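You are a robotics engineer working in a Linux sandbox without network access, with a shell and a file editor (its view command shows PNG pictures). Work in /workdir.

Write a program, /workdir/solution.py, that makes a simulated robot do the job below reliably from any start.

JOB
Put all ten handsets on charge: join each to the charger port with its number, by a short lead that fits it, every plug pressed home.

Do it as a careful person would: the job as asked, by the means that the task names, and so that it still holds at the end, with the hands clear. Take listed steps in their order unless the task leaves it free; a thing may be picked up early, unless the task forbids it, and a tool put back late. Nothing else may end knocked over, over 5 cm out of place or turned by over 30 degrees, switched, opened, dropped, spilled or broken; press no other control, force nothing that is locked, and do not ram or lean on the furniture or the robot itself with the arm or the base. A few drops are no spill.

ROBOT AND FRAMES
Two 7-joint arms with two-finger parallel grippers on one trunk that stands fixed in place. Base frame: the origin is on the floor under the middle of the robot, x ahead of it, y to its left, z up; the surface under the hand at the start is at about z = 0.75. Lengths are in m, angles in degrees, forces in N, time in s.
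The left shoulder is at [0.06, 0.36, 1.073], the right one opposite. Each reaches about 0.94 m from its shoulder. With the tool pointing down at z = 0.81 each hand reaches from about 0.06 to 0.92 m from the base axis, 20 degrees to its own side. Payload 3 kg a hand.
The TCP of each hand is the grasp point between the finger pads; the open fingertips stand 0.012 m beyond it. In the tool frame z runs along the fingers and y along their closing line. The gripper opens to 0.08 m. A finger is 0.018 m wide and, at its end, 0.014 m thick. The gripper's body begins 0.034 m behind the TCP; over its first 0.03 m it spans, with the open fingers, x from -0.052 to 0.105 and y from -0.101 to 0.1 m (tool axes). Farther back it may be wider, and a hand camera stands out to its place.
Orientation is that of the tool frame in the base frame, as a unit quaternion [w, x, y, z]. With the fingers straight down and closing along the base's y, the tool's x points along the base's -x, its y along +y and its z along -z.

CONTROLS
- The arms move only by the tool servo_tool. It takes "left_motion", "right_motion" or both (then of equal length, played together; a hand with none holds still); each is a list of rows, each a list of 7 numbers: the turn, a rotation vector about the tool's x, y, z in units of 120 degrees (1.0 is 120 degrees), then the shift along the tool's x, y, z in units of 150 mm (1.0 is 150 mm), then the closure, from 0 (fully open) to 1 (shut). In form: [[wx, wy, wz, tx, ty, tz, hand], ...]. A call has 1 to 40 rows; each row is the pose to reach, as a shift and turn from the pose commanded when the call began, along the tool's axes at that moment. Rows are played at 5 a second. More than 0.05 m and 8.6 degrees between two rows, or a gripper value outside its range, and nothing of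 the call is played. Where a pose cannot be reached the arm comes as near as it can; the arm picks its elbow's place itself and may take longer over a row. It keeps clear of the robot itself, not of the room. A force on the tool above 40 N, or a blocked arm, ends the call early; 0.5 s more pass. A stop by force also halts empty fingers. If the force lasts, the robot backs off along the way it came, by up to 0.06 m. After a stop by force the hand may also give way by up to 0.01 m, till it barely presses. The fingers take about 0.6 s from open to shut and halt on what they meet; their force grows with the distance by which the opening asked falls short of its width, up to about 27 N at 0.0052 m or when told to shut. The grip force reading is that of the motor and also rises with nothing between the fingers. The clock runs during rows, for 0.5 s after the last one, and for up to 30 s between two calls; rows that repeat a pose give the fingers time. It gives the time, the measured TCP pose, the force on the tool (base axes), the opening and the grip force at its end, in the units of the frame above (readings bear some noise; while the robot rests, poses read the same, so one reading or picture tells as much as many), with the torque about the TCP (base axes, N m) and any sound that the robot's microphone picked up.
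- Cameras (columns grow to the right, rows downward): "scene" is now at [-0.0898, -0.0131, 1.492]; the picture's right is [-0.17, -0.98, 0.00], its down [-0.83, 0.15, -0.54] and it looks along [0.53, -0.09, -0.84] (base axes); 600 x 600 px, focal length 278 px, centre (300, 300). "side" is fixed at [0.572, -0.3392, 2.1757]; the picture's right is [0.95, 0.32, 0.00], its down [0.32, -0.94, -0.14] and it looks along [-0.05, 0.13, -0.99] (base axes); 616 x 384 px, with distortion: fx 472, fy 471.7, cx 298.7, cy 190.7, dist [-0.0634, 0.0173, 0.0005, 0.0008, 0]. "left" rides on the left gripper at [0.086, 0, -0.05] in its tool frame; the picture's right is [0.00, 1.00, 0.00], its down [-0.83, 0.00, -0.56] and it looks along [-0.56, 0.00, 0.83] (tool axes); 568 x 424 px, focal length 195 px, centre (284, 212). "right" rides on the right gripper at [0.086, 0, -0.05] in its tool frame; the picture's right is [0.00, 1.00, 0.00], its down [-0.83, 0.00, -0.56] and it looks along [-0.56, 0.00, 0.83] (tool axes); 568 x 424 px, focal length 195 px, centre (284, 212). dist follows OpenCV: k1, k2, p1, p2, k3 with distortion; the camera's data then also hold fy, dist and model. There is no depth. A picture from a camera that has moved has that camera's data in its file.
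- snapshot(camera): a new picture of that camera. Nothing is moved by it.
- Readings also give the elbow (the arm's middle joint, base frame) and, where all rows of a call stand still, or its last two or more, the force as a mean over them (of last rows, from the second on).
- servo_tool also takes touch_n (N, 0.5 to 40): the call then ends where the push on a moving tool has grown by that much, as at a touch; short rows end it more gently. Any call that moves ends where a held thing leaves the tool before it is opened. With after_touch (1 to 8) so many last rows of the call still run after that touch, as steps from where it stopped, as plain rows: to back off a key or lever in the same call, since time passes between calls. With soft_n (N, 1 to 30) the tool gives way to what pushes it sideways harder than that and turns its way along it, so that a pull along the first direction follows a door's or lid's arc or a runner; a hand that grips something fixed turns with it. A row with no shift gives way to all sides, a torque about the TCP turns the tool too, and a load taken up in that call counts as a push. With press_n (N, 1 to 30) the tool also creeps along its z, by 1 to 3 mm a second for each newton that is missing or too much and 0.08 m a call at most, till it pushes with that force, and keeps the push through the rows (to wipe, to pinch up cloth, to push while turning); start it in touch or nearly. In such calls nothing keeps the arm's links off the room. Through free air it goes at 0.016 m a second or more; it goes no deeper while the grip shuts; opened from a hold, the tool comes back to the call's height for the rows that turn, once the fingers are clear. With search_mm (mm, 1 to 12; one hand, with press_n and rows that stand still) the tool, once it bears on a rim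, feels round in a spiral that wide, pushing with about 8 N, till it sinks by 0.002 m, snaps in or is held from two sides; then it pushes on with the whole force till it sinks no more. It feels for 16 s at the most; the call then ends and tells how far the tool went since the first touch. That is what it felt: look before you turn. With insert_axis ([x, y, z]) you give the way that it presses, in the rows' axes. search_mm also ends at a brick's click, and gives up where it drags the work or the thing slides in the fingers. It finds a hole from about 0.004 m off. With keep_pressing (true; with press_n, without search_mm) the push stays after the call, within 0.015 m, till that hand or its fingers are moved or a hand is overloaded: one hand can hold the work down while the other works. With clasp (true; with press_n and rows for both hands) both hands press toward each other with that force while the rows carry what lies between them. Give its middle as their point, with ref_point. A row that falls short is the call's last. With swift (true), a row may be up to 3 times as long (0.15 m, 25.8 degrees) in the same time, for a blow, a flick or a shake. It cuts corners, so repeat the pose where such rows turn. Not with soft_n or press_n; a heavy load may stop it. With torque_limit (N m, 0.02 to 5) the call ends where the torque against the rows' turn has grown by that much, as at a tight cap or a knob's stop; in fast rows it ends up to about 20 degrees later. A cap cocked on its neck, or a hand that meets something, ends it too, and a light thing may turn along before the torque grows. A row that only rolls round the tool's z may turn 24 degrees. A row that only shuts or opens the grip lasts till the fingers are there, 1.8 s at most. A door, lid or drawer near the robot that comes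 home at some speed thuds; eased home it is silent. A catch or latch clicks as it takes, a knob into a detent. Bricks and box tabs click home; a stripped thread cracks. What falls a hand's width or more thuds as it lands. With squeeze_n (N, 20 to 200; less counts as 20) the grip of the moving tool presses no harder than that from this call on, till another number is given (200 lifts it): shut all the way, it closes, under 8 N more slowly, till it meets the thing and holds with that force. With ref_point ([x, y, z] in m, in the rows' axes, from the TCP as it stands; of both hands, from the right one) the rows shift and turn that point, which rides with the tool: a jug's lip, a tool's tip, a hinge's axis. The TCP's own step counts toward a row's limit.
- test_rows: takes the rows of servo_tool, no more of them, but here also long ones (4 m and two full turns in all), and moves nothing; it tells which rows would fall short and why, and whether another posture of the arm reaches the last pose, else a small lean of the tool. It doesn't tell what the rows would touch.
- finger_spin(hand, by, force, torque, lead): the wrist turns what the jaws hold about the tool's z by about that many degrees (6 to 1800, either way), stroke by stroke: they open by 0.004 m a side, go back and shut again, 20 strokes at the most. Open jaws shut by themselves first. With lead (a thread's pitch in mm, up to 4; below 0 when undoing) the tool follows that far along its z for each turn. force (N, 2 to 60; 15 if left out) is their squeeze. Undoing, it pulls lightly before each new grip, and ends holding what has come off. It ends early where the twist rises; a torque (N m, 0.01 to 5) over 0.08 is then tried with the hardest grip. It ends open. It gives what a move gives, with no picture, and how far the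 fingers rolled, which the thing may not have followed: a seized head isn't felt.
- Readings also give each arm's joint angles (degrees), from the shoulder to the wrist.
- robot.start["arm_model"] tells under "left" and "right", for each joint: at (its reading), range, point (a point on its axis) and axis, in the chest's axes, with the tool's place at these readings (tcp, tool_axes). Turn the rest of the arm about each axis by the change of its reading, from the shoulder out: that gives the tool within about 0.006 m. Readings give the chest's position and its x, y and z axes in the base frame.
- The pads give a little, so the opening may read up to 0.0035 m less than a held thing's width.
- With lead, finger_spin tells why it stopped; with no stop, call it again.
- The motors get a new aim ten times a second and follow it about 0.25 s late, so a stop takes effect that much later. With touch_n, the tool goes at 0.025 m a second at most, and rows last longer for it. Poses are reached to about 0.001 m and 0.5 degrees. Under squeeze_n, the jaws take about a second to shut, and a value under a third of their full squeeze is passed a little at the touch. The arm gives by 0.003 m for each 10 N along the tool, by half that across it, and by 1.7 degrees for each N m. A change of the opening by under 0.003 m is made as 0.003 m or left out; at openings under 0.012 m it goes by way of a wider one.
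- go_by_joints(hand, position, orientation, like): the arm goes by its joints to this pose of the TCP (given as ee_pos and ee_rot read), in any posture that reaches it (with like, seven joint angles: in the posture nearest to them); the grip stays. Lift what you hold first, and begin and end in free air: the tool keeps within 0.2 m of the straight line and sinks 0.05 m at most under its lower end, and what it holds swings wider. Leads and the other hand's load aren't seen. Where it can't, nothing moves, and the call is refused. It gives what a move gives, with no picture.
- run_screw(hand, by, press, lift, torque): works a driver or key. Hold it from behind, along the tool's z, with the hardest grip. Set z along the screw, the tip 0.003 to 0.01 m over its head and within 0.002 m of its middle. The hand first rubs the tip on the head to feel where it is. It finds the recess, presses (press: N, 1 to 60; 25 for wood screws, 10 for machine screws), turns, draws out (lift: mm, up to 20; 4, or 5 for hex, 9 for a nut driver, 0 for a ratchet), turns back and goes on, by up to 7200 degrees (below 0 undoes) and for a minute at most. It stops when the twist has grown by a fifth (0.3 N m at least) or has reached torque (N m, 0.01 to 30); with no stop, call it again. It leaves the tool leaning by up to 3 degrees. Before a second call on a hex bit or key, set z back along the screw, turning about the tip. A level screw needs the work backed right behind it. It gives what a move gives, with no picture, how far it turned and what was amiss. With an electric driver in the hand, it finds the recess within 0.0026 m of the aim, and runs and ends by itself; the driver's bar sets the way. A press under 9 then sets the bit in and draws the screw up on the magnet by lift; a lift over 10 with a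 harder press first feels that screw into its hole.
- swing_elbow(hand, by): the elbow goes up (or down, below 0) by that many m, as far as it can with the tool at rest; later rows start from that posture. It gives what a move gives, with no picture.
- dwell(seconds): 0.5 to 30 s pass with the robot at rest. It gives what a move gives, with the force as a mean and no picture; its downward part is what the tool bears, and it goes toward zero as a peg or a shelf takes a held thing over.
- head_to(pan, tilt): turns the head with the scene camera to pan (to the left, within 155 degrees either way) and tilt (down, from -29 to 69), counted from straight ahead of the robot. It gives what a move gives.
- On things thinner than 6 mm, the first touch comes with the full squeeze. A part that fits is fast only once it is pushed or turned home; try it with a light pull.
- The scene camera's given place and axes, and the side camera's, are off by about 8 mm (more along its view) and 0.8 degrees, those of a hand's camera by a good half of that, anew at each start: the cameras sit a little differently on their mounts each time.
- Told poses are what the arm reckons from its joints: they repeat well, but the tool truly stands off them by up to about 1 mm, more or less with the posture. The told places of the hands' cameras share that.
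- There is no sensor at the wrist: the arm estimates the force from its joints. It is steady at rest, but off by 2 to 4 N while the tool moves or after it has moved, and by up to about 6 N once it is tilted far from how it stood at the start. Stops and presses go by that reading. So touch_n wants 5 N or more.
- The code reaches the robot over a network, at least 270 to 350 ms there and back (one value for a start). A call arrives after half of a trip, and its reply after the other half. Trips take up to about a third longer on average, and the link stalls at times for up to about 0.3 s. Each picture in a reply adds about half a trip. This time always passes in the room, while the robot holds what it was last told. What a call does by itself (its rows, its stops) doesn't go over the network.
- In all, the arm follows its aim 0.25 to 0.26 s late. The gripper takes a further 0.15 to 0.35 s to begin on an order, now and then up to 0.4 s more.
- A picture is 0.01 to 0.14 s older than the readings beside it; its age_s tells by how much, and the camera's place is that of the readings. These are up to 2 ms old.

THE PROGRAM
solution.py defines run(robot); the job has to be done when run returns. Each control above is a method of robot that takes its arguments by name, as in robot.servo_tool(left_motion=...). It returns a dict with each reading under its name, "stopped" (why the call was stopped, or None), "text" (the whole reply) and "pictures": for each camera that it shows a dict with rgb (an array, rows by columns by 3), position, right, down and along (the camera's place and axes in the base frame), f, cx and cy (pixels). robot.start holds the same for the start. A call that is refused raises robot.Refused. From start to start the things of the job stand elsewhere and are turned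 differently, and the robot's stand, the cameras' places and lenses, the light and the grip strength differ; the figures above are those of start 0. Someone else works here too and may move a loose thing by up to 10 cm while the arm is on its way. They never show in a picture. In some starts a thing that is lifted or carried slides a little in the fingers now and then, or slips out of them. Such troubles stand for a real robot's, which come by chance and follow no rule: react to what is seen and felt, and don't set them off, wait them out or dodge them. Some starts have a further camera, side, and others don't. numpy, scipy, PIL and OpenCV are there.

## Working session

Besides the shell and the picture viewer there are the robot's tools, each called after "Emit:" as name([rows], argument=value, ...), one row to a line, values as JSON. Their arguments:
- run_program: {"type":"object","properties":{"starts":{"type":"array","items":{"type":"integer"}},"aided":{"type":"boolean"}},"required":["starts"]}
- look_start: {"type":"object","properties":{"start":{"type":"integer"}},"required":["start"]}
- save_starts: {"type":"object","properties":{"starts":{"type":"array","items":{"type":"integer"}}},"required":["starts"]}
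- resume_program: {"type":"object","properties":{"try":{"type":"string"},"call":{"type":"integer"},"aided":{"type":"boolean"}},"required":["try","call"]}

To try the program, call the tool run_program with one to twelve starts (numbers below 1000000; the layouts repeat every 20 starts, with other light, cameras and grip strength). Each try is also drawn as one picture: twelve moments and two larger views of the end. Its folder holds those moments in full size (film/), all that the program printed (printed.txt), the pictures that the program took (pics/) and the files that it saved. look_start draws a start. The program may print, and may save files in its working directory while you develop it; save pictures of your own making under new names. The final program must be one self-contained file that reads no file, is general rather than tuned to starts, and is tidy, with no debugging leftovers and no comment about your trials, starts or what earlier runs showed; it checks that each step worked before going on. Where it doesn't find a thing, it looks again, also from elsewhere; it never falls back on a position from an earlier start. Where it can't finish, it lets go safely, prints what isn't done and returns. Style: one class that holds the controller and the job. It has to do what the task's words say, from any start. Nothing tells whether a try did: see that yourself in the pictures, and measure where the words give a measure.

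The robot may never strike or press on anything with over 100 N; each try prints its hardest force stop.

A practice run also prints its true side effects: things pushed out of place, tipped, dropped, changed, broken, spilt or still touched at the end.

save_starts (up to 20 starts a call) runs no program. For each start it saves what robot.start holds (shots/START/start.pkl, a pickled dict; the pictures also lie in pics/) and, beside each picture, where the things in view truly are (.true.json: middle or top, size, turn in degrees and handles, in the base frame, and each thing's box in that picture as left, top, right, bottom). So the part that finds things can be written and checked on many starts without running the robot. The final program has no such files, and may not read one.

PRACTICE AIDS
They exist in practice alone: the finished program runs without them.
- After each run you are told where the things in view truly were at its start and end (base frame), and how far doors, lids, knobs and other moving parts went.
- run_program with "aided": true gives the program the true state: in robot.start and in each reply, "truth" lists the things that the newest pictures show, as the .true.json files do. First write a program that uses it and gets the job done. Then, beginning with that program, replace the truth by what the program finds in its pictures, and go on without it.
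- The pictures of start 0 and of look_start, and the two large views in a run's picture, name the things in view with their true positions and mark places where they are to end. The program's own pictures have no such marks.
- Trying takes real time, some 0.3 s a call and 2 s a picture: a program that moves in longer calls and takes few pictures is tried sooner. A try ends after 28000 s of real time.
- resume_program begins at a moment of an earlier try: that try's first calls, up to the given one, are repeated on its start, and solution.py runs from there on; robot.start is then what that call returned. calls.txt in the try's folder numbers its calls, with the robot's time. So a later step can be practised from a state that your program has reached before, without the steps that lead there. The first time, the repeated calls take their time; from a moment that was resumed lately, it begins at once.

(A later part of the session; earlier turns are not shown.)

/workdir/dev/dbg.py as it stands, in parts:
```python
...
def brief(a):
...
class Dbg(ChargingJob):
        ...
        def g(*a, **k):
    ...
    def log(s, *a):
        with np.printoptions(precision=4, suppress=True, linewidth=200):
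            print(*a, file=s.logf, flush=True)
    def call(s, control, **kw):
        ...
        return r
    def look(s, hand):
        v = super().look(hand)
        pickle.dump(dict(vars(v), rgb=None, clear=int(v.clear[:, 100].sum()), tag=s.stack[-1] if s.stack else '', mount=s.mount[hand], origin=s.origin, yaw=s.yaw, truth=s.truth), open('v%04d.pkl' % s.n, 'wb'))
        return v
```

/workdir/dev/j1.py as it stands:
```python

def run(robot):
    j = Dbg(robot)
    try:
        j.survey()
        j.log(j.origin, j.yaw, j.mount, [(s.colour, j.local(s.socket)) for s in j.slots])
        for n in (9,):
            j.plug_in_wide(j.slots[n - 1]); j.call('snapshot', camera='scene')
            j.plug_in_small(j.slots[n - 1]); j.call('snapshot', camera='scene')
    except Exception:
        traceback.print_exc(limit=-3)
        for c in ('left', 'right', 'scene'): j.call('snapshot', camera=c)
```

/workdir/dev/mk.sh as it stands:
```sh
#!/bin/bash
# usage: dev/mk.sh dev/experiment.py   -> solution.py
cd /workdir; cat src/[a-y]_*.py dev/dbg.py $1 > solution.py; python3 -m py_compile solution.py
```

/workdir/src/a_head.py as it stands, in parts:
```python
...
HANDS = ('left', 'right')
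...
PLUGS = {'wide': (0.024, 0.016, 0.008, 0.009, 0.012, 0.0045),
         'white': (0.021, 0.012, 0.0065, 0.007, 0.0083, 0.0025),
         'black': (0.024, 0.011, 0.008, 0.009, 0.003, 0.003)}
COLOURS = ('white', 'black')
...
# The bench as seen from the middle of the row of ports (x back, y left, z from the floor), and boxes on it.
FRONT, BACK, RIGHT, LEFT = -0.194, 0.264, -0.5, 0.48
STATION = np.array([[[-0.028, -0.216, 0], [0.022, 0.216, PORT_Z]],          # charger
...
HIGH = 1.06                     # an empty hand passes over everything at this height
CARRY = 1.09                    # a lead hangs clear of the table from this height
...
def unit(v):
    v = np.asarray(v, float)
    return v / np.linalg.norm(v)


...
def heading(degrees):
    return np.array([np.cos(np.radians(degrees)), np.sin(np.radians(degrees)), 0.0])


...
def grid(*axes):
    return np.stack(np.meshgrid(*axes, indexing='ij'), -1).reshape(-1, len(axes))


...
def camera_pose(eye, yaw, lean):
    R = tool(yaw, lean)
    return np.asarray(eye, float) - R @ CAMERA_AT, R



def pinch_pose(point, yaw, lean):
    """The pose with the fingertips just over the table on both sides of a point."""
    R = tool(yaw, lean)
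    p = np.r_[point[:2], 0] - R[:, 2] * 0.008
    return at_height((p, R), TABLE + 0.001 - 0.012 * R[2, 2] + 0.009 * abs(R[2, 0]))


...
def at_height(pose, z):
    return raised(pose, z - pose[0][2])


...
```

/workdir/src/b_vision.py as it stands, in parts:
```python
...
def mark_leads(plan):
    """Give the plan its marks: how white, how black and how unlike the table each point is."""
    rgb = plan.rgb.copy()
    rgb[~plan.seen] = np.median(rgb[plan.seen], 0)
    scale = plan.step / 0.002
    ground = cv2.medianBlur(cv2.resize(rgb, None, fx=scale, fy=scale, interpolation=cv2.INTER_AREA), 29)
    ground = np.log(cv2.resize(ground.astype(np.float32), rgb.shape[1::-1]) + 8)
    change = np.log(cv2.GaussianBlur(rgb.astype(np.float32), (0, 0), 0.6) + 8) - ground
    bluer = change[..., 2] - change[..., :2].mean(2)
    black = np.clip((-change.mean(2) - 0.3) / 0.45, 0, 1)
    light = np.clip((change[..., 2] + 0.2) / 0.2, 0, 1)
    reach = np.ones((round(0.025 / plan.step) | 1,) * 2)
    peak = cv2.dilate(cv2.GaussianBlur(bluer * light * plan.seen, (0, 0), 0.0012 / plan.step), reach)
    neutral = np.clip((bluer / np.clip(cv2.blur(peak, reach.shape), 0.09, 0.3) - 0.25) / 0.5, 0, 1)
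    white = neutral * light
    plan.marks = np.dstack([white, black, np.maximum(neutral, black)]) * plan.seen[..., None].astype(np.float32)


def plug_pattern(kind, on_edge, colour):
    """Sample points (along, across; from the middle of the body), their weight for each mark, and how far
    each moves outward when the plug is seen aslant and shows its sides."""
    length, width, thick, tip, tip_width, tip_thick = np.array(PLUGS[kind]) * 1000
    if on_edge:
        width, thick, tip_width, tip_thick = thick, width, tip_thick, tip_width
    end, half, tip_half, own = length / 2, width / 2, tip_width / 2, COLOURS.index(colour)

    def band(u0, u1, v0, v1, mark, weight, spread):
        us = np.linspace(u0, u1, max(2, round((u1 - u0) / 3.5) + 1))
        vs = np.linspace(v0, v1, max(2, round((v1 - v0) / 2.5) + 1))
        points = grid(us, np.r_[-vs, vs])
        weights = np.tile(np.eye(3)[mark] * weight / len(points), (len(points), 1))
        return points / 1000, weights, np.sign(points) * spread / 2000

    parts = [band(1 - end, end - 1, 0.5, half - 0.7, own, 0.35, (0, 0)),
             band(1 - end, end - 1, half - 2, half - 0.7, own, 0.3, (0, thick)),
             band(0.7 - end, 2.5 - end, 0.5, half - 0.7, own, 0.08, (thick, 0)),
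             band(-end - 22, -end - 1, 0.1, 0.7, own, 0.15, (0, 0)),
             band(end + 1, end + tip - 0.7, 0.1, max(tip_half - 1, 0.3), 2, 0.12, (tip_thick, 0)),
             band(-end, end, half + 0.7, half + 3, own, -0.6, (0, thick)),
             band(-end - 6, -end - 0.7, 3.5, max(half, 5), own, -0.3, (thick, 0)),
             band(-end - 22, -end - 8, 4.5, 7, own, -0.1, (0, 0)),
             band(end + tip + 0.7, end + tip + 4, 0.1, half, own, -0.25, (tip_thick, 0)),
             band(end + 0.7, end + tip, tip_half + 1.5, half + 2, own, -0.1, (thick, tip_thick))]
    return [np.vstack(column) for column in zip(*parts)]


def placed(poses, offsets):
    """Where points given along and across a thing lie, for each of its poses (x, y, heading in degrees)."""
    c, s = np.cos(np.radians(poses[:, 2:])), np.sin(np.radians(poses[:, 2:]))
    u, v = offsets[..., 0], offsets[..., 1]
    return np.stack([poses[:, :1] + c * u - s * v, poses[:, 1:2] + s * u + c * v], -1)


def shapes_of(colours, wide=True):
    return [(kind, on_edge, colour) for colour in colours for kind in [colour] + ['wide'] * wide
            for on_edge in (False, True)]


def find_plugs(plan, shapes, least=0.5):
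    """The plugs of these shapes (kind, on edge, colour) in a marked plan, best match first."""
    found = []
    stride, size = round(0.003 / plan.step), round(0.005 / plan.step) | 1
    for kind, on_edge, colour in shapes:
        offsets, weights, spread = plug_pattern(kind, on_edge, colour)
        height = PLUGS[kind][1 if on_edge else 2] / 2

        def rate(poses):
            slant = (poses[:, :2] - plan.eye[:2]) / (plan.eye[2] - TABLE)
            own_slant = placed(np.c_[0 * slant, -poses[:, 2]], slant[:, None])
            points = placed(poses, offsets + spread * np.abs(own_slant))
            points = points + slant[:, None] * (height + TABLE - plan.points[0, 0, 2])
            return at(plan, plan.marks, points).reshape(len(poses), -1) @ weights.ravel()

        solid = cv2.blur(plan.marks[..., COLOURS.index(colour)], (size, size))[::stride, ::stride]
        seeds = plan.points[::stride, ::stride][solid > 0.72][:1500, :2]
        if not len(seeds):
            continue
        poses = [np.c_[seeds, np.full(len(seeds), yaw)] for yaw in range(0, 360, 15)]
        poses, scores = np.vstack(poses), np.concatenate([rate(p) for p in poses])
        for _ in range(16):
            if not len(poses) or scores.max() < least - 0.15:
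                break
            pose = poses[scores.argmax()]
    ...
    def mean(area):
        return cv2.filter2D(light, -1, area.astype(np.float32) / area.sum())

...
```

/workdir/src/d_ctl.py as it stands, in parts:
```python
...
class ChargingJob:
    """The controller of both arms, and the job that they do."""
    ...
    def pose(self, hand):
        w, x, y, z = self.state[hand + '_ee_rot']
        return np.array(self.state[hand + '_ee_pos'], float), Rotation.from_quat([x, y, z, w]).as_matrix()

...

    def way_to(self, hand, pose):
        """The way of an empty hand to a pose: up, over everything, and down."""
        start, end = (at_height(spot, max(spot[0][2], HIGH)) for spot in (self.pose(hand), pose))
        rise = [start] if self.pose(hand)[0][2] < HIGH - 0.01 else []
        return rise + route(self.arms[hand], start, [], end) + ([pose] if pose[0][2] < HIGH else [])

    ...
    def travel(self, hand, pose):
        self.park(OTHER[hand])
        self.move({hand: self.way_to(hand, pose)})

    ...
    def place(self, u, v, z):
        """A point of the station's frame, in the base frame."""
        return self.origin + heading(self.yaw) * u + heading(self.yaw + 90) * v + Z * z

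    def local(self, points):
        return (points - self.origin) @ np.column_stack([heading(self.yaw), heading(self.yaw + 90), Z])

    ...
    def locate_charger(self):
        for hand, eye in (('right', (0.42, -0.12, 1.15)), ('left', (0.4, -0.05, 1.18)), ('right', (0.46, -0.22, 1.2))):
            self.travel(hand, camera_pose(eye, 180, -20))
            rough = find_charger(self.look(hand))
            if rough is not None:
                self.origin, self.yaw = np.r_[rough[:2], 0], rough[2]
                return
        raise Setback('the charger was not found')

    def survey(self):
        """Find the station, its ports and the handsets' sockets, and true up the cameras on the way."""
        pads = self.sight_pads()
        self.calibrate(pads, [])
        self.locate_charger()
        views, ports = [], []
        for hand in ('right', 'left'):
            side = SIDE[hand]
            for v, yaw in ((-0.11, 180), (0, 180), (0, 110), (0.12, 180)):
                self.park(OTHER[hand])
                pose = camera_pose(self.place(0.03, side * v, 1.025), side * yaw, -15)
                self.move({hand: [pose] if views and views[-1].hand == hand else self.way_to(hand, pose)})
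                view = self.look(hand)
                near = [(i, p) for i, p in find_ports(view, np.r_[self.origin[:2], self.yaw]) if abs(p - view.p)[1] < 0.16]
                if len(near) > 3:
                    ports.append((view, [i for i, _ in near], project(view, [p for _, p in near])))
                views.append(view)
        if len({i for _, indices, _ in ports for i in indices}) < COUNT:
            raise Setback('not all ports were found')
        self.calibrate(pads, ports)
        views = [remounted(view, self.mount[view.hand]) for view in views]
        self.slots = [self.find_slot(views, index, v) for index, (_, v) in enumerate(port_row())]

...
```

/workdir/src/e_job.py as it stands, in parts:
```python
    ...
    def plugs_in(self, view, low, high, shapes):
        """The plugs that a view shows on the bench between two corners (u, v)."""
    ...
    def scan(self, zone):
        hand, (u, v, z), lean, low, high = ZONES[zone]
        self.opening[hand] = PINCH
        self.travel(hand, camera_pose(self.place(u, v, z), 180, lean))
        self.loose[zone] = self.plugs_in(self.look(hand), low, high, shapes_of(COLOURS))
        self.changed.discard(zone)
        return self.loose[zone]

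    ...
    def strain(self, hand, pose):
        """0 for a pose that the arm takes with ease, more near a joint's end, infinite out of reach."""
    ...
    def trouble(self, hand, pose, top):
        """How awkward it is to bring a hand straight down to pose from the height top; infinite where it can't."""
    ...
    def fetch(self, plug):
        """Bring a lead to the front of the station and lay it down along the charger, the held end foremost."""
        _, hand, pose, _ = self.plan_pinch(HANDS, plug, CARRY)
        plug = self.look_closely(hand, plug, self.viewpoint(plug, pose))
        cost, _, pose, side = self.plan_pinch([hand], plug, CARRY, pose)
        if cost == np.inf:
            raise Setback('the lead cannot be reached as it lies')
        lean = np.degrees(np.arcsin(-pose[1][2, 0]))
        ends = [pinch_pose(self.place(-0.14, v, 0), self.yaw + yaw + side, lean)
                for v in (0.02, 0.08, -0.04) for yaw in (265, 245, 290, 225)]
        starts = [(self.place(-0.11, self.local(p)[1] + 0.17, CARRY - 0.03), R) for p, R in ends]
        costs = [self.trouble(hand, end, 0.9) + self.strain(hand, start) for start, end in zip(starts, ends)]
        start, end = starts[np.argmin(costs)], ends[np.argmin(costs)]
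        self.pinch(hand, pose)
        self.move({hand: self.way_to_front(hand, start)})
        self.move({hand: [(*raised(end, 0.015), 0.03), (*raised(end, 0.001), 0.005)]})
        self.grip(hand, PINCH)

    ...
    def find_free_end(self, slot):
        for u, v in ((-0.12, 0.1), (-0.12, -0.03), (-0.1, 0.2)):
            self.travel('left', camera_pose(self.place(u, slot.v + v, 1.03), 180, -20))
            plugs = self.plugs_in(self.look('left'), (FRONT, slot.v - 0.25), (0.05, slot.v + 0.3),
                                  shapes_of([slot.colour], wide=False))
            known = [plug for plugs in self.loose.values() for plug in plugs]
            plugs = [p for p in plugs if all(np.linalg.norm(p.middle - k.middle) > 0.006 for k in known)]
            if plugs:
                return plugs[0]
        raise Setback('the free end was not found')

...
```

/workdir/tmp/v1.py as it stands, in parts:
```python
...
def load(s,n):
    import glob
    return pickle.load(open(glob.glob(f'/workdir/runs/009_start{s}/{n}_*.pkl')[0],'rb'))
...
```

```bash
cd /workdir && cut -c1-230 runs/011_start0/log.txt; wc -l solution.py
```

```text
> survey []
#1 t=2.7 r=1 servo left_=9 right=9 | p=[0.3592, 0.3597, 1.33] w=0.0800 F=[2.2, -2.3, 0.5] q=[12, -41, -6, 117, -4, 104, 6] | p=[0.3597, -0.3605, 1.33] w=0.0800 F=[2.1, 0.8, 0.6] q=[5, -41, -3, 117, -2, 104, 2] 
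#2 t=2.7 r=1 snaps camer=left 
#3 t=2.7 r=2 snaps camer=right 
#4 t=6.2 r=4 servo left_=7 | p=[0.3606, 0.4006, 1.4004] w=0.0800 F=[2.4, -1.9, -1.6] q=[27, -37, -18, 100, -12, 115, -42] 
#5 t=9.7 r=6 servo right=9 | p=[0.4829, -0.1214, 1.0739] w=0.0800 F=[1.5, 0.5, 1.1] q=[12, 0, 14, 116, 9, 82, 24] 
#6 t=9.7 r=7 snaps camer=right 
#7 t=13.8 r=9 servo right=7 | p=[0.59, 0.0063, 0.9538] w=0.0800 F=[1.9, -0.5, 1.4] q=[20, 32, 16, 91, 0, 71, 34] 
#8 t=13.8 r=10 snaps camer=right 
#9 t=16.1 r=11 servo right=3 | p=[0.586, -0.1058, 0.9541] w=0.0800 F=[1.4, 1.1, 0.1] q=[12, 21, 13, 106, 2, 66, 24] 
#10 t=16.1 r=12 snaps camer=right 
#11 t=19.7 r=14 servo right=9 | p=[0.5398, -0.0388, 0.9546] w=0.0800 F=[2.4, 1.0, 1.5] q=[16, 20, 22, 108, -17, 66, -24] 
#12 t=19.7 r=15 snaps camer=right 
#13 t=23.3 r=17 servo right=9 | p=[0.5816, -0.2253, 0.9547] w=0.0800 F=[1.3, 1.6, 1.6] q=[4, 14, 9, 116, 2, 65, 13] 
#14 t=23.3 r=17 snaps camer=right 
#15 t=27.6 r=20 servo right=13 | p=[0.3601, -0.4003, 1.4005] w=0.0800 F=[0.0, 1.5, 0.5] q=[5, -34, -7, 101, -4, 113, -53] 
#16 t=32.0 r=22 servo left_=20 | p=[0.5657, -0.1734, 1.0838] w=0.0800 F=[1.5, -3.7, -0.4] q=[41, 56, 8, 30, 4, 104, 43] 
!!! SETBACK in survey the left hand fell short of its aim
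#17 t=32.0 r=23 snaps camer=left 
#18 t=32.0 r=24 snaps camer=right 
#19 t=32.0 r=25 snaps camer=scene 
998 solution.py
```

```bash
cd /workdir && python3 - <<'EOF'
s=open('src/d_ctl.py').read()
s=s.replace('''    def way_to(self, hand, pose):
        """The way of an empty hand to a pose: up, over everything, and down."""
        start, end = (at_height(spot, max(spot[0][2], HIGH)) for spot in (self.pose(hand), pose))
''','''    def within_reach(self, hand, pose):
        """The pose, or the nearest one that the arm can take toward the middle of its reach."""
        outward = (pose[0] - self.arms[hand].points[0]) * [1, 1, 0]
        poses = ((pose[0] + (0.5 * unit(outward) - outward) * share, pose[1]) for share in np.arange(0, 0.7, 0.05))
        return next((near for near in poses if self.strain(hand, near) < 0.6), pose)

    def way_to(self, hand, pose):
        """The way of an empty hand to a pose: up, over everything, and down."""
        start, end = (self.within_reach(hand, at_height(spot, max(spot[0][2], HIGH))) for spot in (self.pose(hand), pose))
''')
s=s.replace('''([pose] if pose[0][2] < HIGH else [])''','''([pose] if np.any(pose[0] != end[0]) else [])''')
s=s.replace('''pose = camera_pose(self.place(0.03, side * v, 1.025), side * yaw, -15)''','''pose = self.within_reach(hand, camera_pose(self.place(0.03, side * v, 1.025), side * yaw, -15))''')
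s=s.replace('''self.travel(hand, camera_pose(eye, 180, -20))''','''self.travel(hand, self.within_reach(hand, camera_pose(eye, 180, -20)))''')
open('src/d_ctl.py','w').write(s)
s=open('src/e_job.py').read()
s=s.replace('''self.travel(hand, camera_pose(self.place(u, v, z), 180, lean))''','''self.travel(hand, self.within_reach(hand, camera_pose(self.place(u, v, z), 180, lean)))''')
s=s.replace('''self.travel('left', camera_pose(self.place(u, slot.v + v, 1.03), 180, -20))''','''self.travel('left', self.within_reach('left', camera_pose(self.place(u, slot.v + v, 1.03), 180, -20)))''')
open('src/e_job.py','w').write(s)
EOF
dev/mk.sh dev/j1.py
```

```text
(no output)
```

Emit:
run_program(starts=[0], aided=true)

```text
start 0: the program ran to its end; ended at 151 s after 60 calls; force stops 0; side effects: none; picture: runs/012_start0/film.png
truly, at the start (base frame, m): short white lead middle [0.637, 0.218, 0.752]; wide white plug middle [0.585, 0.145, 0.754], turned -2.0 degrees; narrow white plug middle [0.627, 0.15, 0.753], turned 107.0 degrees; short black lead middle [0.364, -0.5, 0.752]; wide black plug middle [0.348, -0.411, 0.754], turned 87.0 degrees; round-pin black plug middle [0.39, -0.414, 0.754], turned -109.0 degrees; short white lead middle [0.52, 0.238, 0.752]; wide white plug middle [0.5, 0.15, 0.754], turned -89.0 degrees; narrow white plug middle [0.542, 0.151, 0.753], turned 93.0 degrees; short white lead middle [0.38, 0.23, 0.756]; wide white plug middle [0.338, 0.153, 0.754], turned -105.0 degrees; narrow white plug middle [0.378, 0.142, 0.753], turned -79.0 degrees; short black lead middle [0.67, -0.495, 0.752]; wide black plug middle [0.67, -0.404, 0.754], turned 77.0 degrees; round-pin black plug middle [0.711, -0.414, 0.754], turned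 -118.0 degrees; short white lead middle [0.57, -0.426, 0.752]
truly, at the end (base frame, m): short white lead middle [0.637, 0.218, 0.752]; wide white plug middle [0.585, 0.145, 0.754], turned -2.0 degrees; narrow white plug middle [0.627, 0.15, 0.753], turned 107.0 degrees; short black lead middle [0.41, 0.031, 0.753]; wide black plug middle [0.343, -0.086, 0.756], turned -98.0 degrees; round-pin black plug middle [0.4, 0.164, 0.754], turned 124.0 degrees; short white lead middle [0.52, 0.238, 0.752]; wide white plug middle [0.5, 0.15, 0.754], turned -89.0 degrees; narrow white plug middle [0.542, 0.151, 0.753], turned 93.0 degrees; short white lead middle [0.38, 0.23, 0.756]; wide white plug middle [0.338, 0.153, 0.754], turned -105.0 degrees; narrow white plug middle [0.378, 0.142, 0.753], turned -27.0 degrees; short black lead middle [0.67, -0.495, 0.752]; wide black plug middle [0.67, -0.404, 0.754], turned 77.0 degrees; round-pin black plug middle [0.711, -0.414, 0.754], turned -118.0 degrees; short white lead middle [0.57, -0.426, 0.752]
Traceback (most recent call last):
  File "solution.py", line 760, in pick
    plug = self.look_closely(hand, plug, self.plan_pick(hand, plug, top)[1])
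  File "solution.py", line 962, in g
    try: r = f(*a, **k)
             ~^^^^^^^^^
  File "solution.py", line 693, in look_closely
    raise Setback('the plug is not where it was seen')
<run_path>.Setback: the plug is not where it was seen
```

```bash
cd /workdir && cat > dev/off.py <<'EOF'
import pickle,glob,json,time,sys,os,copy,traceback
exec(''.join(open(f).read() for f in sorted(glob.glob('/workdir/src/[a-y]_*.py')))+open('/workdir/dev/dbg.py').read())
np.set_printoptions(precision=4,suppress=True,linewidth=170)
def rundir(d):
    d=str(d); g=glob.glob(f'/workdir/runs/{d}') or sorted(glob.glob(f'/workdir/runs/{d.zfill(3)}_*')); return g[0]
def draw(plan,plugs,z=1.0):
    im=plan.rgb.copy(); im[~plan.seen]//=2; im=cv2.resize(im,None,fx=z,fy=z,interpolation=cv2.INTER_CUBIC)
    for p in plugs:
        L,w,t,tip=PLUGS[p.kind][:4]; h=(t if p.on_edge else w)/2+0.002
        o=np.array([[0,h],[tip+0.002,0],[0,-h],[-L,-h],[-L,h]])
        q=((placed(np.array([[*p.face[:2],p.yaw]]),o)[0]-plan.low)/plan.step+0.5)[:,::-1]*z-0.5
        col=(255,0,0) if p.kind=='wide' else (0,0,255)
        cv2.polylines(im,[np.round(q*8).astype(np.int32)],True,col,1,cv2.LINE_AA,3)
        for c in p.cable: cv2.circle(im,tuple(int(v) for v in (c[:2]-plan.low)[::-1]/plan.step*z),1,(0,200,0),-1)
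        cv2.putText(im,'%d%s'%(p.score*100,'e' if p.on_edge else ''),tuple(int(v) for v in q[3]+[6,0]),0,0.4,col,1)
    return im
def pics(d):
    """call number -> picture file"""
    d=rundir(d); G=sorted(glob.glob(d+'/pics/*.png'),key=lambda g:int(os.path.basename(g).split('_')[0]))
    N=[int(l.split()[0][1:]) for l in open(d+'/log.txt') if l.startswith('#') and ' snaps ' in l]
    return dict(zip(N,G[len(G)-len(N):]))
def views(d,tag=None,hand=None,n=None):
    out=[]; P=pics(d); d=rundir(d)
    for f in sorted(glob.glob(d+'/v*.pkl')):
        k=int(f[-8:-4])
        if n is not None and k not in np.atleast_1d(n): continue
        v=Thing(**pickle.load(open(f,'rb'))); v.n=k; v.run=d
        if (tag and v.tag not in tag.split()) or (hand and v.hand!=hand): continue
        v.file=P[k]; v.rgb=cv2.imread(v.file)[...,::-1].copy(); c=np.zeros(v.rgb.shape[:2],np.uint8); c[2:v.clear+2,2:-2]=1; v.clear=c
        out.append(v)
    return out
def job(v=None,start=0):
    j=ChargingJob(Thing(start=pickle.load(open(f'/workdir/shots/{start}/start.pkl','rb'))))
    if v is not None: j.origin,j.yaw=v.origin,v.yaw
    return j
def tile(ims,cols,out='/workdir/tmp/m.png',z=1):
    h=max(i.shape[0] for i in ims);w=max(i.shape[1] for i in ims); W=np.zeros((h*-(-len(ims)//cols),w*cols,3),np.uint8)
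    for k,i in enumerate(ims): W[k//cols*h:k//cols*h+i.shape[0],k%cols*w:k%cols*w+i.shape[1]]=i
    cv2.imwrite(out,cv2.resize(W[...,::-1],None,fx=z,fy=z,interpolation=cv2.INTER_AREA if z<1 else cv2.INTER_CUBIC))
def show(d,ns,cols=3,z=1,out='/workdir/tmp/m.png'):
    P=pics(d); ims=[]
    for n in (ns if not isinstance(ns,tuple) else [k for k in P if ns[0]<=k<=ns[1]]):
        im=cv2.imread(P[n])[...,::-1].copy()
        if im.shape[0]==600: im=cv2.resize(im[130:400,110:472],(568,424),interpolation=cv2.INTER_CUBIC)
        cv2.putText(im,'%d %s'%(n,P[n].split('_')[-1][:-4]),(4,16),0,0.55,(255,255,0),2); ims.append(im)
    tile(ims,cols,out,z)
EOF
cat > dev/show.py <<'EOF'
# usage: show.py run cols zoom n1 n2 ... | a-b
exec(open('/workdir/dev/off.py').read())
a=sys.argv[4:]; ns=tuple(map(int,a[0].split('-'))) if '-' in a[0] else list(map(int,a))
show(sys.argv[1],ns,int(sys.argv[2]),float(sys.argv[3]))
EOF
sed -n '20,200p' runs/012_start0/log.txt | cut -c1-200; python3 dev/show.py 12 3 1 40-60
```

```text
#19 t=35.3 r=25 snaps camer=left 
#20 t=38.9 r=27 servo left_=9 | p=[0.533, -0.1664, 0.9547] w=0.0800 F=[1.8, -5.0, -0.9] q=[42, 46, 13, 65, -14, 84, -15] 
#21 t=38.9 r=28 snaps camer=left 
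#22 t=42.5 r=30 servo left_=9 | p=[0.5812, 0.0194, 0.9548] w=0.0800 F=[1.0, -2.9, 0.8] q=[28, 27, 4, 97, 7, 69, 28] 
#23 t=42.5 r=30 snaps camer=left 
[ 0.4818 -0.1036  0.    ] -0.023413686289505423 {'left': array([-0.0015,  0.0058, -0.0026,  0.0051, -0.0072,  0.003 ]), 'right': array([ 0.0005, -0.0022,  0.0074, -0.0065, -0.0025,  0.0006])} [('white
> plug_in_wide [<slot 9>]
>> take_lead [black]
>>> choose_plug [black]
>>>> scan [left front]
#24 t=47.4 r=34 servo left_=11 | p=[0.4758, 0.1779, 0.9337] w=0.0316 F=[-0.3, -2.2, 0.7] q=[21, 6, 1, 131, 8, 62, 16] 
#25 t=47.4 r=34 snaps camer=left 
<<<< scan [<w white 0.89 (0.3749,0.1310) 254 c45> <w wide 0.87 (0.5011,0.1386) 271 c35> <w wide 0.81 (0.3336,0.1416) 253 c45> <w wide edge 0.75 (0.4516,0.2108) 293 c45> <w wide 0.62 (0.4122,0.1966) 29
>>>> scan [front]
#26 t=53.5 r=39 servo left_=13 | p=[0.3578, 0.3994, 1.3998] w=0.0316 F=[1.2, -1.1, 0.4] q=[23, -37, -16, 101, -10, 114, -44] 
#27 t=57.2 r=41 servo right=14 | p=[0.4451, -0.0749, 0.943] w=0.0319 F=[0.2, 0.0, 1.6] q=[7, 9, 26, 127, 8, 63, 29] 
#28 t=57.2 r=41 snaps camer=right 
<<<< scan [<w white 0.84 (0.3349,0.1457) 253 c5> <w white 0.81 (0.3753,0.1326) 254 c8>] [None None]
>>>> scan [right front]
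#29 t=62.0 r=44 servo right=13 | p=[0.4769, -0.3842, 0.9316] w=0.0319 F=[0.9, -0.6, 0.9] q=[-9, 1, 6, 137, -1, 62, -3] 
#30 t=62.0 r=45 snaps camer=right 
<<<< scan [<b black edge 0.92 (0.5476,-0.4102) 96 c45> <b black 0.90 (0.3906,-0.4029) 87 c45> <b wide 0.89 (0.3485,-0.4005) 87 c45> <w wide 0.88 (0.3780,-0.3095) 111 c45> <w white edge 0.87 (0.5531,-0
<<< choose_plug [right front <b wide 0.89 (0.3485,-0.4005) 87 c45>] [None None]
>>> fetch [<b wide 0.89 (0.3485,-0.4005) 87 c45>]
>>>> look_closely [left <b wide 0.89 (0.3485,-0.4005) 87 c45> [[ 0.3481 -0.4104  0.7649] R(yaw 87 z [-0.01 -0.26 -0.97])]]
#31 t=68.6 r=50 servo right=11 | p=[0.3577, -0.399, 1.4] w=0.0319 F=[0.6, 0.4, 0.8] q=[-2, -34, -3, 101, -2, 113, -55] 
#32 t=74.7 r=53 servo left_=25 | p=[0.3467, -0.4098, 0.8383] w=0.0316 F=[-0.6, -2.4, 0.1] q=[59, 63, 16, 60, -10, 45, -21] 
#33 t=74.7 r=54 snaps camer=left 
<<<< look_closely <b wide 0.87 (0.3480,-0.4031) 86 c14> [None None]
#34 t=77.5 r=57 servo left_=4 | p=[0.3472, -0.413, 0.7782] w=0.0316 F=[0.2, 0.6, 0.9] q=[60, 72, 16, 53, -11, 44, -24] 
#35 t=79.4 r=58 servo left_=5 | p=[0.3477, -0.4126, 0.7645] w=0.0316 F=[1.7, -1.7, 0.6] q=[60, 73, 16, 52, -11, 42, -23] 
#36 t=80.9 r=59 servo left_=1 | p=[0.3477, -0.4126, 0.7644] w=0.0152 F=[1.2, -1.0, -1.1] q=[60, 73, 16, 52, -11, 42, -23] 
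#37 t=88.4 r=69 servo left_=33 | p=[0.3719, 0.0237, 1.0612] w=0.0152 F=[1.9, -4.0, -1.6] q=[19, -7, 29, 125, -2, 75, -202] 
#38 t=92.2 r=74 servo left_=14 | p=[0.3432, -0.1464, 0.766] w=0.0152 F=[1.8, -2.2, -1.9] q=[38, 44, 25, 105, -25, 52, -172] 
#39 t=93.6 r=75 servo left_=1 | p=[0.3433, -0.1463, 0.7661] w=0.0322 F=[1.8, -2.3, -1.7] q=[38, 44, 25, 105, -25, 52, -172] 
>>> choose_plug [black]
>>>> scan [front]
#40 t=100.1 r=80 servo left_=28 | p=[0.3551, 0.2789, 1.3253] w=0.0322 F=[2.2, -3.3, -1.8] q=[-2, -40, 11, 116, 4, 104, -87] 
#41 t=102.2 r=81 servo left_=6 | p=[0.3596, 0.3993, 1.3995] w=0.0322 F=[1.9, -0.8, -2.0] q=[-18, -34, 5, 101, 3, 113, -62] 
#42 t=106.0 r=83 servo right=14 | p=[0.4446, -0.0739, 0.9422] w=0.0319 F=[0.3, 1.8, -0.4] q=[-1, 9, 35, 127, 7, 62, 30] 
#43 t=106.0 r=84 snaps camer=right 
<<<< scan [<b wide 0.91 (0.3413,-0.1611) 251 c45> <w white 0.86 (0.3343,0.1463) 251 c5> <w white 0.83 (0.3756,0.1326) 254 c8> <b black edge 0.78 (0.2906,0.0338) 168 c45>] [None None]
<<< choose_plug [front <b wide 0.91 (0.3413,-0.1611) 251 c45>] [None None]
>>> fetch [<b wide 0.91 (0.3413,-0.1611) 251 c45>]
>>>> look_closely [left <b wide 0.91 (0.3413,-0.1611) 251 c45> [[ 0.3451 -0.1497  0.763 ] R(yaw 71 z [-0. -0. -1.])]]
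#44 t=111.6 r=87 servo right=14 | p=[0.3598, -0.4001, 1.401] w=0.0319 F=[0.9, 0.8, 1.3] q=[-4, -34, -2, 101, -1, 113, -56] 
#45 t=116.7 r=90 servo left_=20 | p=[0.3471, -0.1494, 0.8376] w=0.0322 F=[0.8, -3.0, 0.8] q=[17, 37, 44, 118, -39, 42, -22] 
#46 t=116.7 r=91 snaps camer=left 
<<<< look_closely <b wide 0.87 (0.3406,-0.1607) 251 c21> [None None]
#47 t=119.3 r=92 servo left_=4 | p=[0.3443, -0.1495, 0.7756] w=0.0322 F=[0.4, -2.8, -0.4] q=[22, 44, 38, 116, -45, 36, -18] 
#48 t=121.0 r=93 servo left_=4 | p=[0.3445, -0.1484, 0.7622] w=0.0322 F=[0.8, -2.4, 0.0] q=[23, 45, 36, 115, -46, 35, -17] 
#49 t=122.6 r=94 servo left_=1 | p=[0.3445, -0.1484, 0.7622] w=0.0152 F=[0.9, -2.3, -0.1] q=[23, 45, 36, 115, -46, 35, -17] 
#50 t=127.3 r=100 servo left_=19 | p=[0.3724, 0.0863, 1.0608] w=0.0152 F=[1.4, -2.8, -0.6] q=[-7, -31, 44, 142, 24, 64, -73] 
#51 t=131.2 r=106 servo left_=15 | p=[0.3433, -0.0845, 0.7646] w=0.0152 F=[2.9, -1.2, -0.6] q=[17, 39, 36, 126, -48, 30, -5] 
#52 t=132.7 r=107 servo left_=1 | p=[0.3436, -0.0844, 0.7642] w=0.0322 F=[2.7, -2.3, -1.0] q=[17, 39, 36, 126, -48, 30, -5] 
>>> choose_plug [black]
>>>> scan [front]
#53 t=137.8 r=110 servo left_=20 | p=[0.3563, 0.4019, 1.3985] w=0.0322 F=[-0.7, -2.1, -0.8] q=[-19, -35, 6, 102, 4, 113, -63] 
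#54 t=141.6 r=112 servo right=14 | p=[0.4456, -0.0734, 0.9434] w=0.0319 F=[0.3, -0.8, 1.2] q=[-1, 9, 35, 127, 6, 62, 30] 
#55 t=141.6 r=112 snaps camer=right 
<<<< scan [<b black edge 0.92 (0.3940,0.1740) 115 c45> <b wide 0.91 (0.3411,-0.0977) 263 c45> <w white 0.84 (0.3342,0.1463) 251 c5> <w white 0.83 (0.3752,0.1322) 256 c8>] [None None]
<<< choose_plug [front <b wide 0.91 (0.3411,-0.0977) 263 c45>] [None None]
>>> pick [right <b wide 0.91 (0.3411,-0.0977) 263 c45> 1.090]
>>>> look_closely [right <b wide 0.91 (0.3411,-0.0977) 263 c45> [[ 0.3408 -0.0997  0.763 ] R(yaw -96 z [ 0.  0. -1.])]]
#56 t=148.2 r=117 servo right=20 | p=[0.3413, -0.1004, 0.8387] w=0.0319 F=[1.5, 0.6, 1.7] q=[5, 3, 37, 159, -7, 18, -36] 
#57 t=148.2 r=118 snaps camer=right 
!!! SETBACK in look_closely the plug is not where it was seen
#58 t=148.2 r=118 snaps camer=left 
#59 t=148.2 r=119 snaps camer=right 
#60 t=148.2 r=120 snaps camer=scene 
```

View /workdir/tmp/m.png

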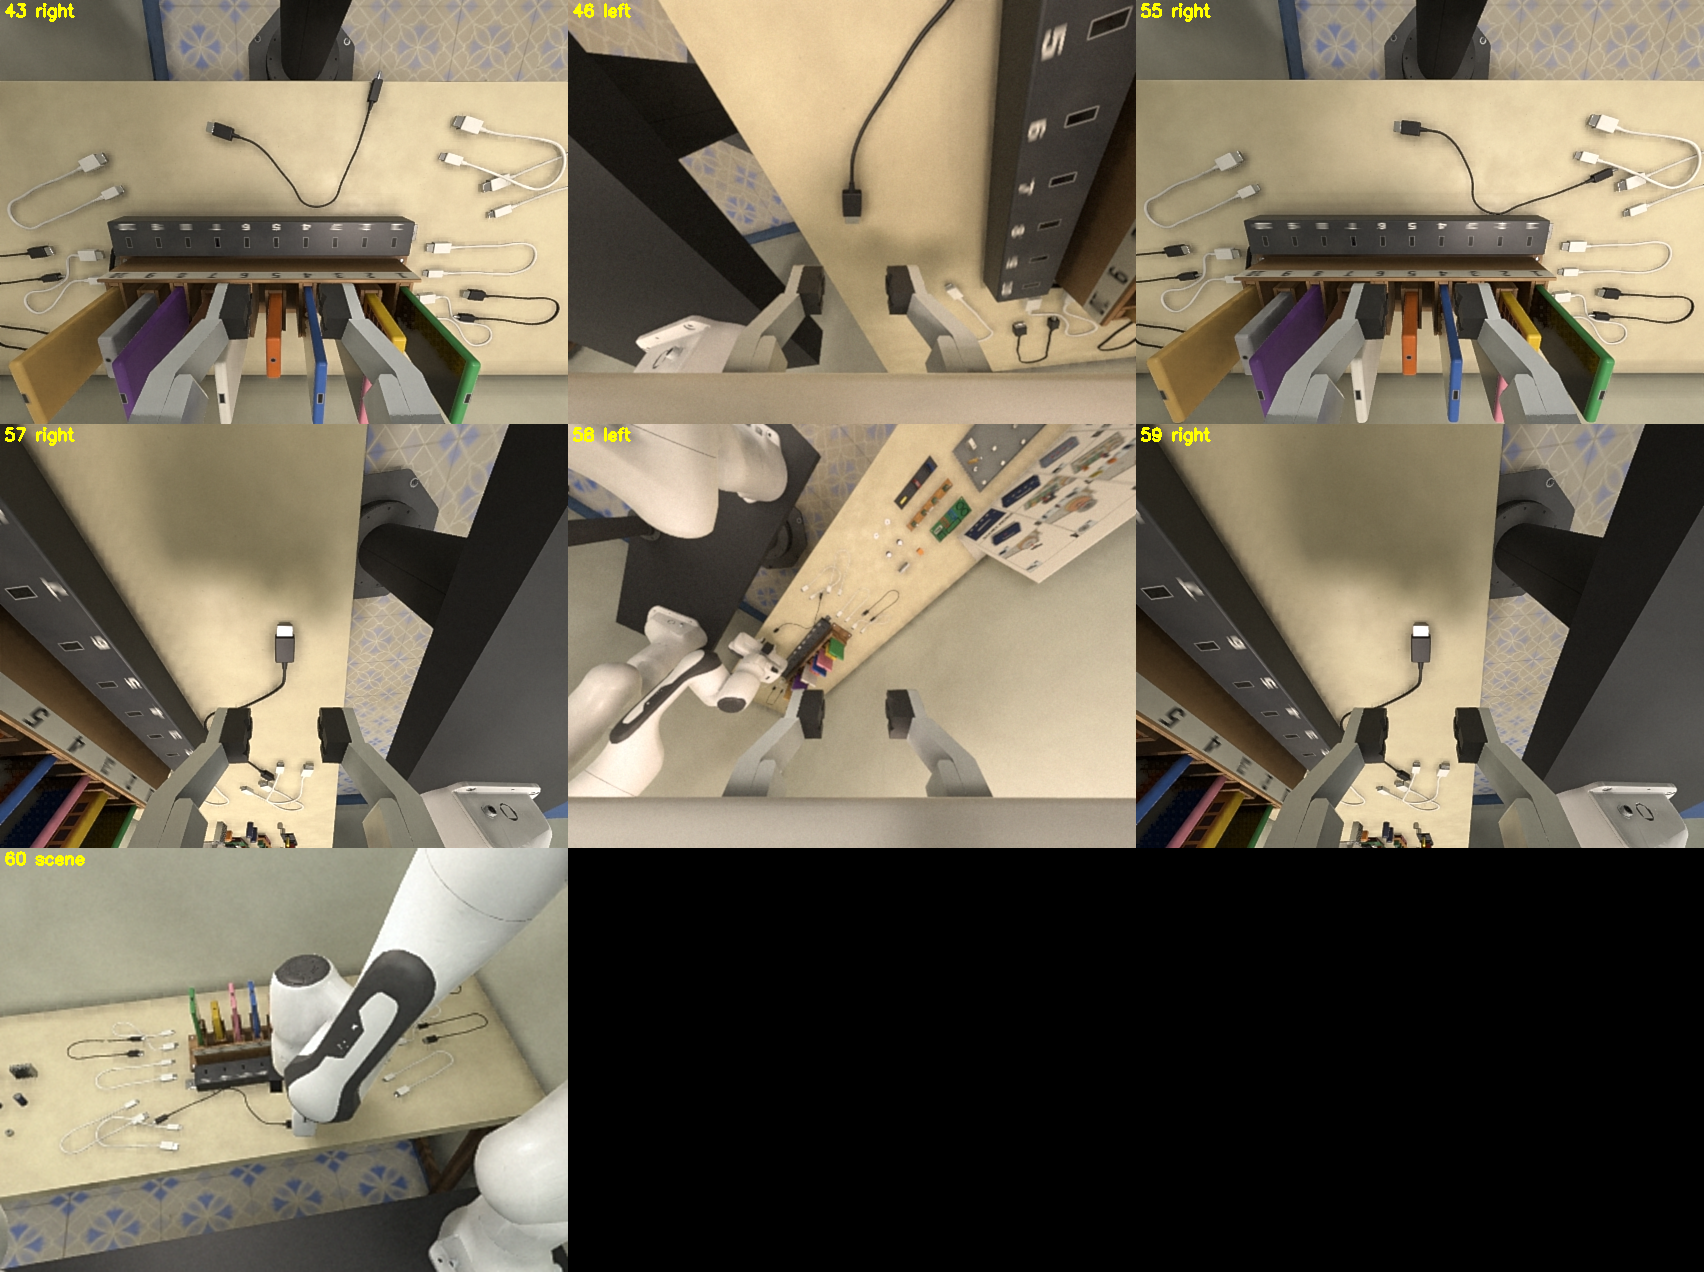

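```bash
cd /workdir && cat > tmp/c1.py <<'EOF'
exec(open('/workdir/dev/off.py').read())
import builtins
ims=[]
def grab(j,v,low,high,shapes,least=0.3):
    got={}
    global find_plugs
    f=find_plugs
    def g(plan,shapes,least=least): got['plan']=plan; got['P']=f(plan,shapes,least); return got['P']
    find_plugs=g; j.plugs_in(v,low,high,shapes); find_plugs=f
    return got['plan'],got['P']
if __name__=='__main__':
  for n,c in((33,(0.348,-0.411)),(46,(0.345,-0.15)),(57,(0.342,-0.087))):
    v=views(12,n=n)[0]; j=job(v); s=j.local(np.r_[c,0])[:2]
    plan,P=grab(j,v,s-0.09,s+0.09,shapes_of(['black'])); print(brief(P))
    ims+=[draw(plan,P,2.5),cv2.resize((plan.marks*255).astype(np.uint8),None,fx=2.5,fy=2.5)]
  tile(ims,4)
EOF
python3 tmp/c1.py
```

```text
[<b black 0.88 (0.3904,-0.4047) 86 c14> <b wide 0.88 (0.3480,-0.4032) 86 c14> <b wide edge 0.51 (0.3891,-0.4151) 84 c11>]
[<b wide 0.88 (0.3407,-0.1603) 251 c20> <b wide edge 0.51 (0.3478,-0.1518) 258 c18>]
[<b wide 0.76 (0.3407,-0.0951) 261 c10>]
```

View /workdir/tmp/m.png

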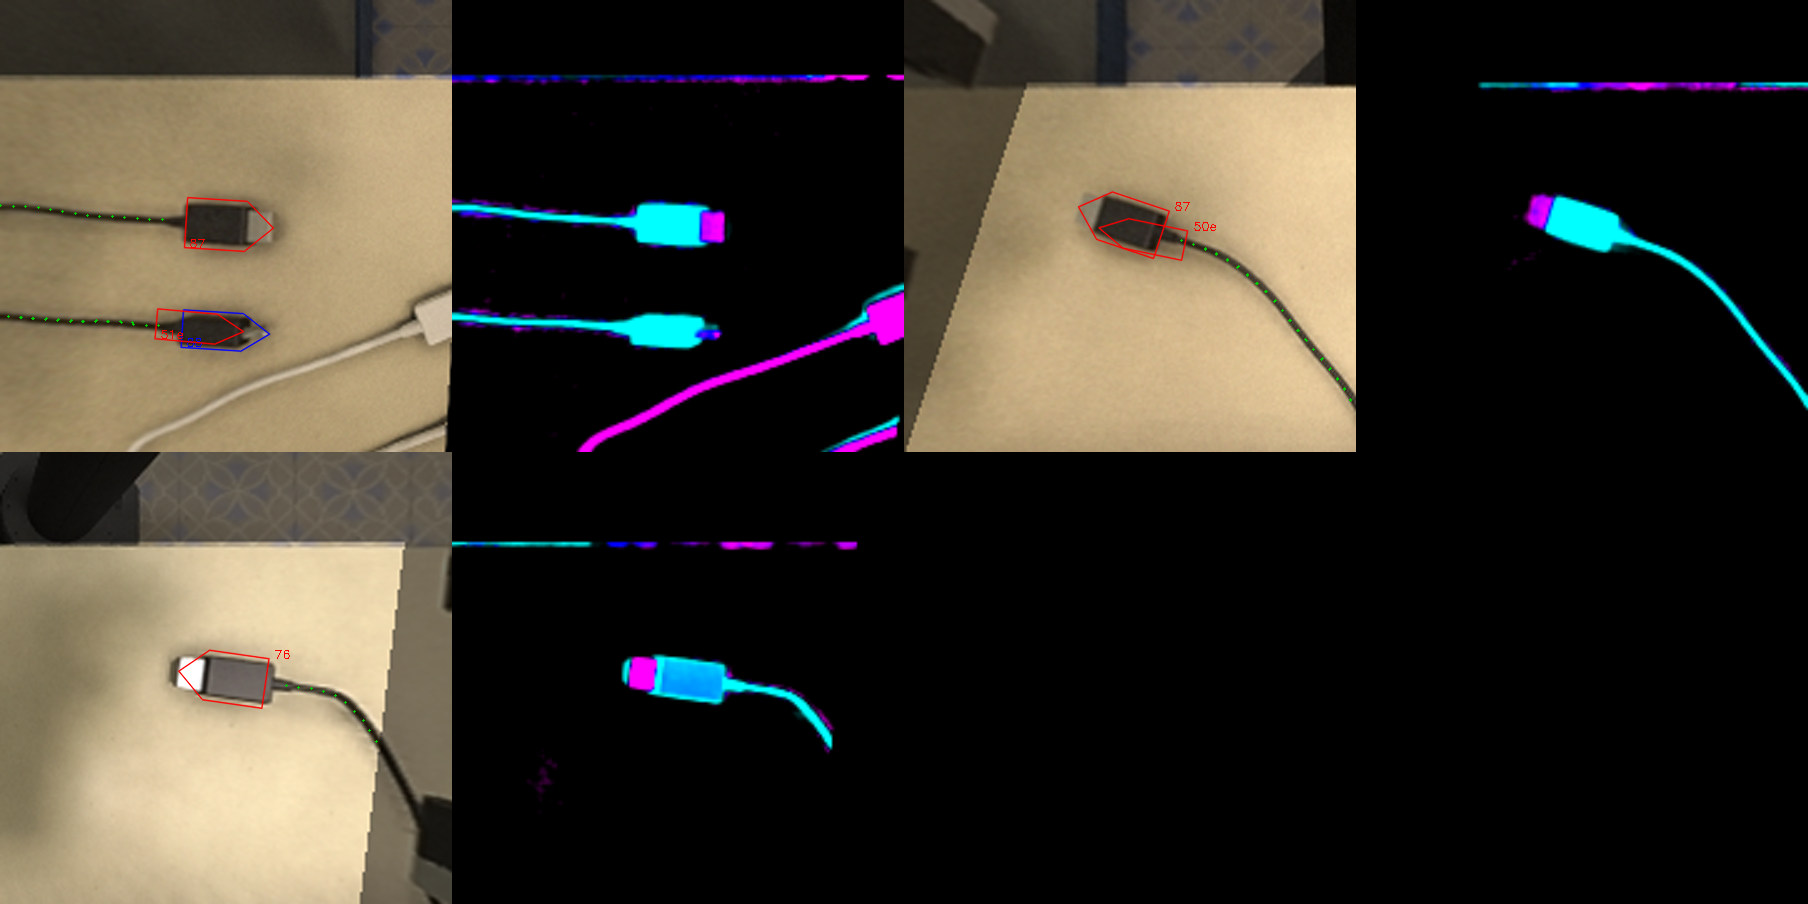

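```bash
cd /workdir && python3 - <<'EOF'
s=open('src/b_vision.py').read()
s=s.replace('''    black = np.clip((-change.mean(2) - 0.3) / 0.45, 0, 1)
''','''    black = np.clip((np.clip(bluer, 0, 0.3) * 0.5 - change.mean(2) - 0.3) / 0.45, 0, 1)
''')
a=s.index('def plug_pattern'); b=s.index('def placed')
s=s[:a]+'''def plug_pattern(kind, on_edge, colour):
    """Sample points (along, across; from the middle of the body) and their weight for each mark. Seen aslant, a
    plug shows its sides: so also how far each point then moves outward, and how high over the middle it lies."""
    length, width, thick, tip, tip_width, tip_thick = np.array(PLUGS[kind]) * 1000
    if on_edge:
        width, thick, tip_width, tip_thick = thick, width, tip_thick, tip_width
    end, half, tip_half, own = length / 2, width / 2, tip_width / 2, COLOURS.index(colour)

    def band(u0, u1, v0, v1, mark, weight, spread, lift=(0, 0)):
        us = np.linspace(u0, u1, max(2, round((u1 - u0) / 3.5) + 1))
        vs = np.linspace(v0, v1, max(2, round((v1 - v0) / 2.5) + 1))
        points = grid(us, np.r_[-vs, vs])
        weights = np.tile(np.eye(3)[mark] * weight / len(points), (len(points), 1))
        return points / 1000, weights, np.sign(points) * spread / 2000, np.ones_like(points) * lift / 2000

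    parts = [band(1 - end, end - 1, 0.5, half - 0.7, own, 0.35, (0, 0), (thick, thick)),
             band(1 - end, end - 1, half - 2, half - 0.7, own, 0.3, (0, thick), (thick, 0)),
             band(0.7 - end, 2.5 - end, 0.5, half - 0.7, own, 0.08, (thick, 0)),
             band(-end - 22, -end - 1, 0.1, 0.7, own, 0.15, (0, 0)),
             band(end + 1, end + tip - 0.7, 0.1, max(tip_half - 1, 0.3), 2, 0.12, (tip_thick, 0)),
             band(-end, end, half + 0.7, half + 3, own, -0.6, (0, thick)),
             band(-end - 6, -end - 0.7, 3.5, max(half, 5), own, -0.3, (thick, 0)),
             band(-end - 22, -end - 8, 4.5, 7, own, -0.1, (0, 0)),
             band(end + tip + 0.7, end + tip + 4, 0.1, half, own, -0.25, (tip_thick, 0)),
             band(end + 0.7, end + tip, tip_half + 1.5, half + 2, own, -0.1, (thick, tip_thick))]
    return [np.vstack(column) for column in zip(*parts)]


'''+s[b:]
s=s.replace("offsets, weights, spread = plug_pattern","offsets, weights, spread, lift = plug_pattern").replace("offsets + spread * np.abs(own_slant))","offsets + spread * np.abs(own_slant) + lift * own_slant)")
s=s.replace("solid > 0.72","solid > 0.65")
open('src/b_vision.py','w').write(s)
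s=open('src/a_head.py').read()
s=s.replace("FRONT, BACK, RIGHT, LEFT = -0.194, 0.264","FRONT, BACK, RIGHT, LEFT = -0.191, 0.262")
open('src/a_head.py','w').write(s)
s=open('src/e_job.py').read()
s=s.replace('''        ends = [pinch_pose(self.place(-0.14, v, 0), self.yaw + yaw + side, lean)
                for v in (0.02, 0.08, -0.04) for yaw in (265, 245, 290, 225)]
''','''        spots = [(self.place(-0.135, v, 0), self.yaw + yaw) for v in (-0.04, 0.02, 0.08, 0.14) for yaw in (265, 245, 290)]
        ends = [pinch_pose(point, yaw + side, lean) for point, yaw in spots]
''').replace('''        costs = [self.trouble(hand, end, 0.9) + self.strain(hand, start) for start, end in zip(starts, ends)]
''','''        costs = [self.trouble(hand, end, 0.9) + self.strain(hand, start)
                 + self.trouble('right', pinch_pose(point + heading(yaw) * 0.03, yaw, 0), CARRY)
                 for start, end, (point, yaw) in zip(starts, ends, spots)]
''').replace("self.local(p)[1] + 0.17","self.local(p)[1] + 0.2")
open('src/e_job.py','w').write(s)
s=open('dev/dbg.py').read()
s=s.replace('''    def look(s, hand):''','''    PEEK = False
    def move(s, ways):
        super().move(ways)
        if s.PEEK and any(0.001 < s.width(h) < 0.02 for h in HANDS) and not all(len(w) == 1 and np.allclose(w[0][0], s.pose(h)[0], atol=0.002) and s.opening[h] == 0 and not s.held[h] for h, w in ways.items()) and s.stack[-1] in s.PEEK:
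            s.peek('scene', *[h for h in HANDS if s.pose(h)[0][2] < 1.2])
    def peek(s, *cams):
        for c in cams:
            r = s.call('snapshot', camera=c)
            T = [t for t in r.get('truth') or [] if t['centre'][2] > 0.758 and 'plug' in t['name']]
            if T: s.log('    TRUTH', *['%s %s y%s t%s;' % (t['name'][:7], t['centre'], t.get('yaw'), t.get('tilt')) for t in T])
    def look(s, hand):''')
open('dev/dbg.py','w').write(s)
s=open('dev/j1.py').read()
s=s.replace("    try:\n","    j.PEEK = 'fetch hand_over plug_in_wide plug_in_small'.split()\n    try:\n")
open('dev/j1.py','w').write(s)
EOF
python3 tmp/c1.py; dev/mk.sh dev/j1.py
```

```text
[<b wide 0.86 (0.3480,-0.4006) 86 c14> <b black 0.84 (0.3903,-0.4036) 86 c14> <b wide 0.55 (0.3475,-0.4121) 86 c12> <b black 0.43 (0.3901,-0.4151) 85 c11>]
[<b wide 0.87 (0.3412,-0.1588) 251 c20> <b black edge 0.35 (0.3707,-0.0972) 56 c9> <b wide edge 0.33 (0.3542,-0.1222) 80 c3>]
[<b wide 0.76 (0.3403,-0.0979) 261 c11> <b black 0.35 (0.3612,-0.0323) 60 c11>]
```

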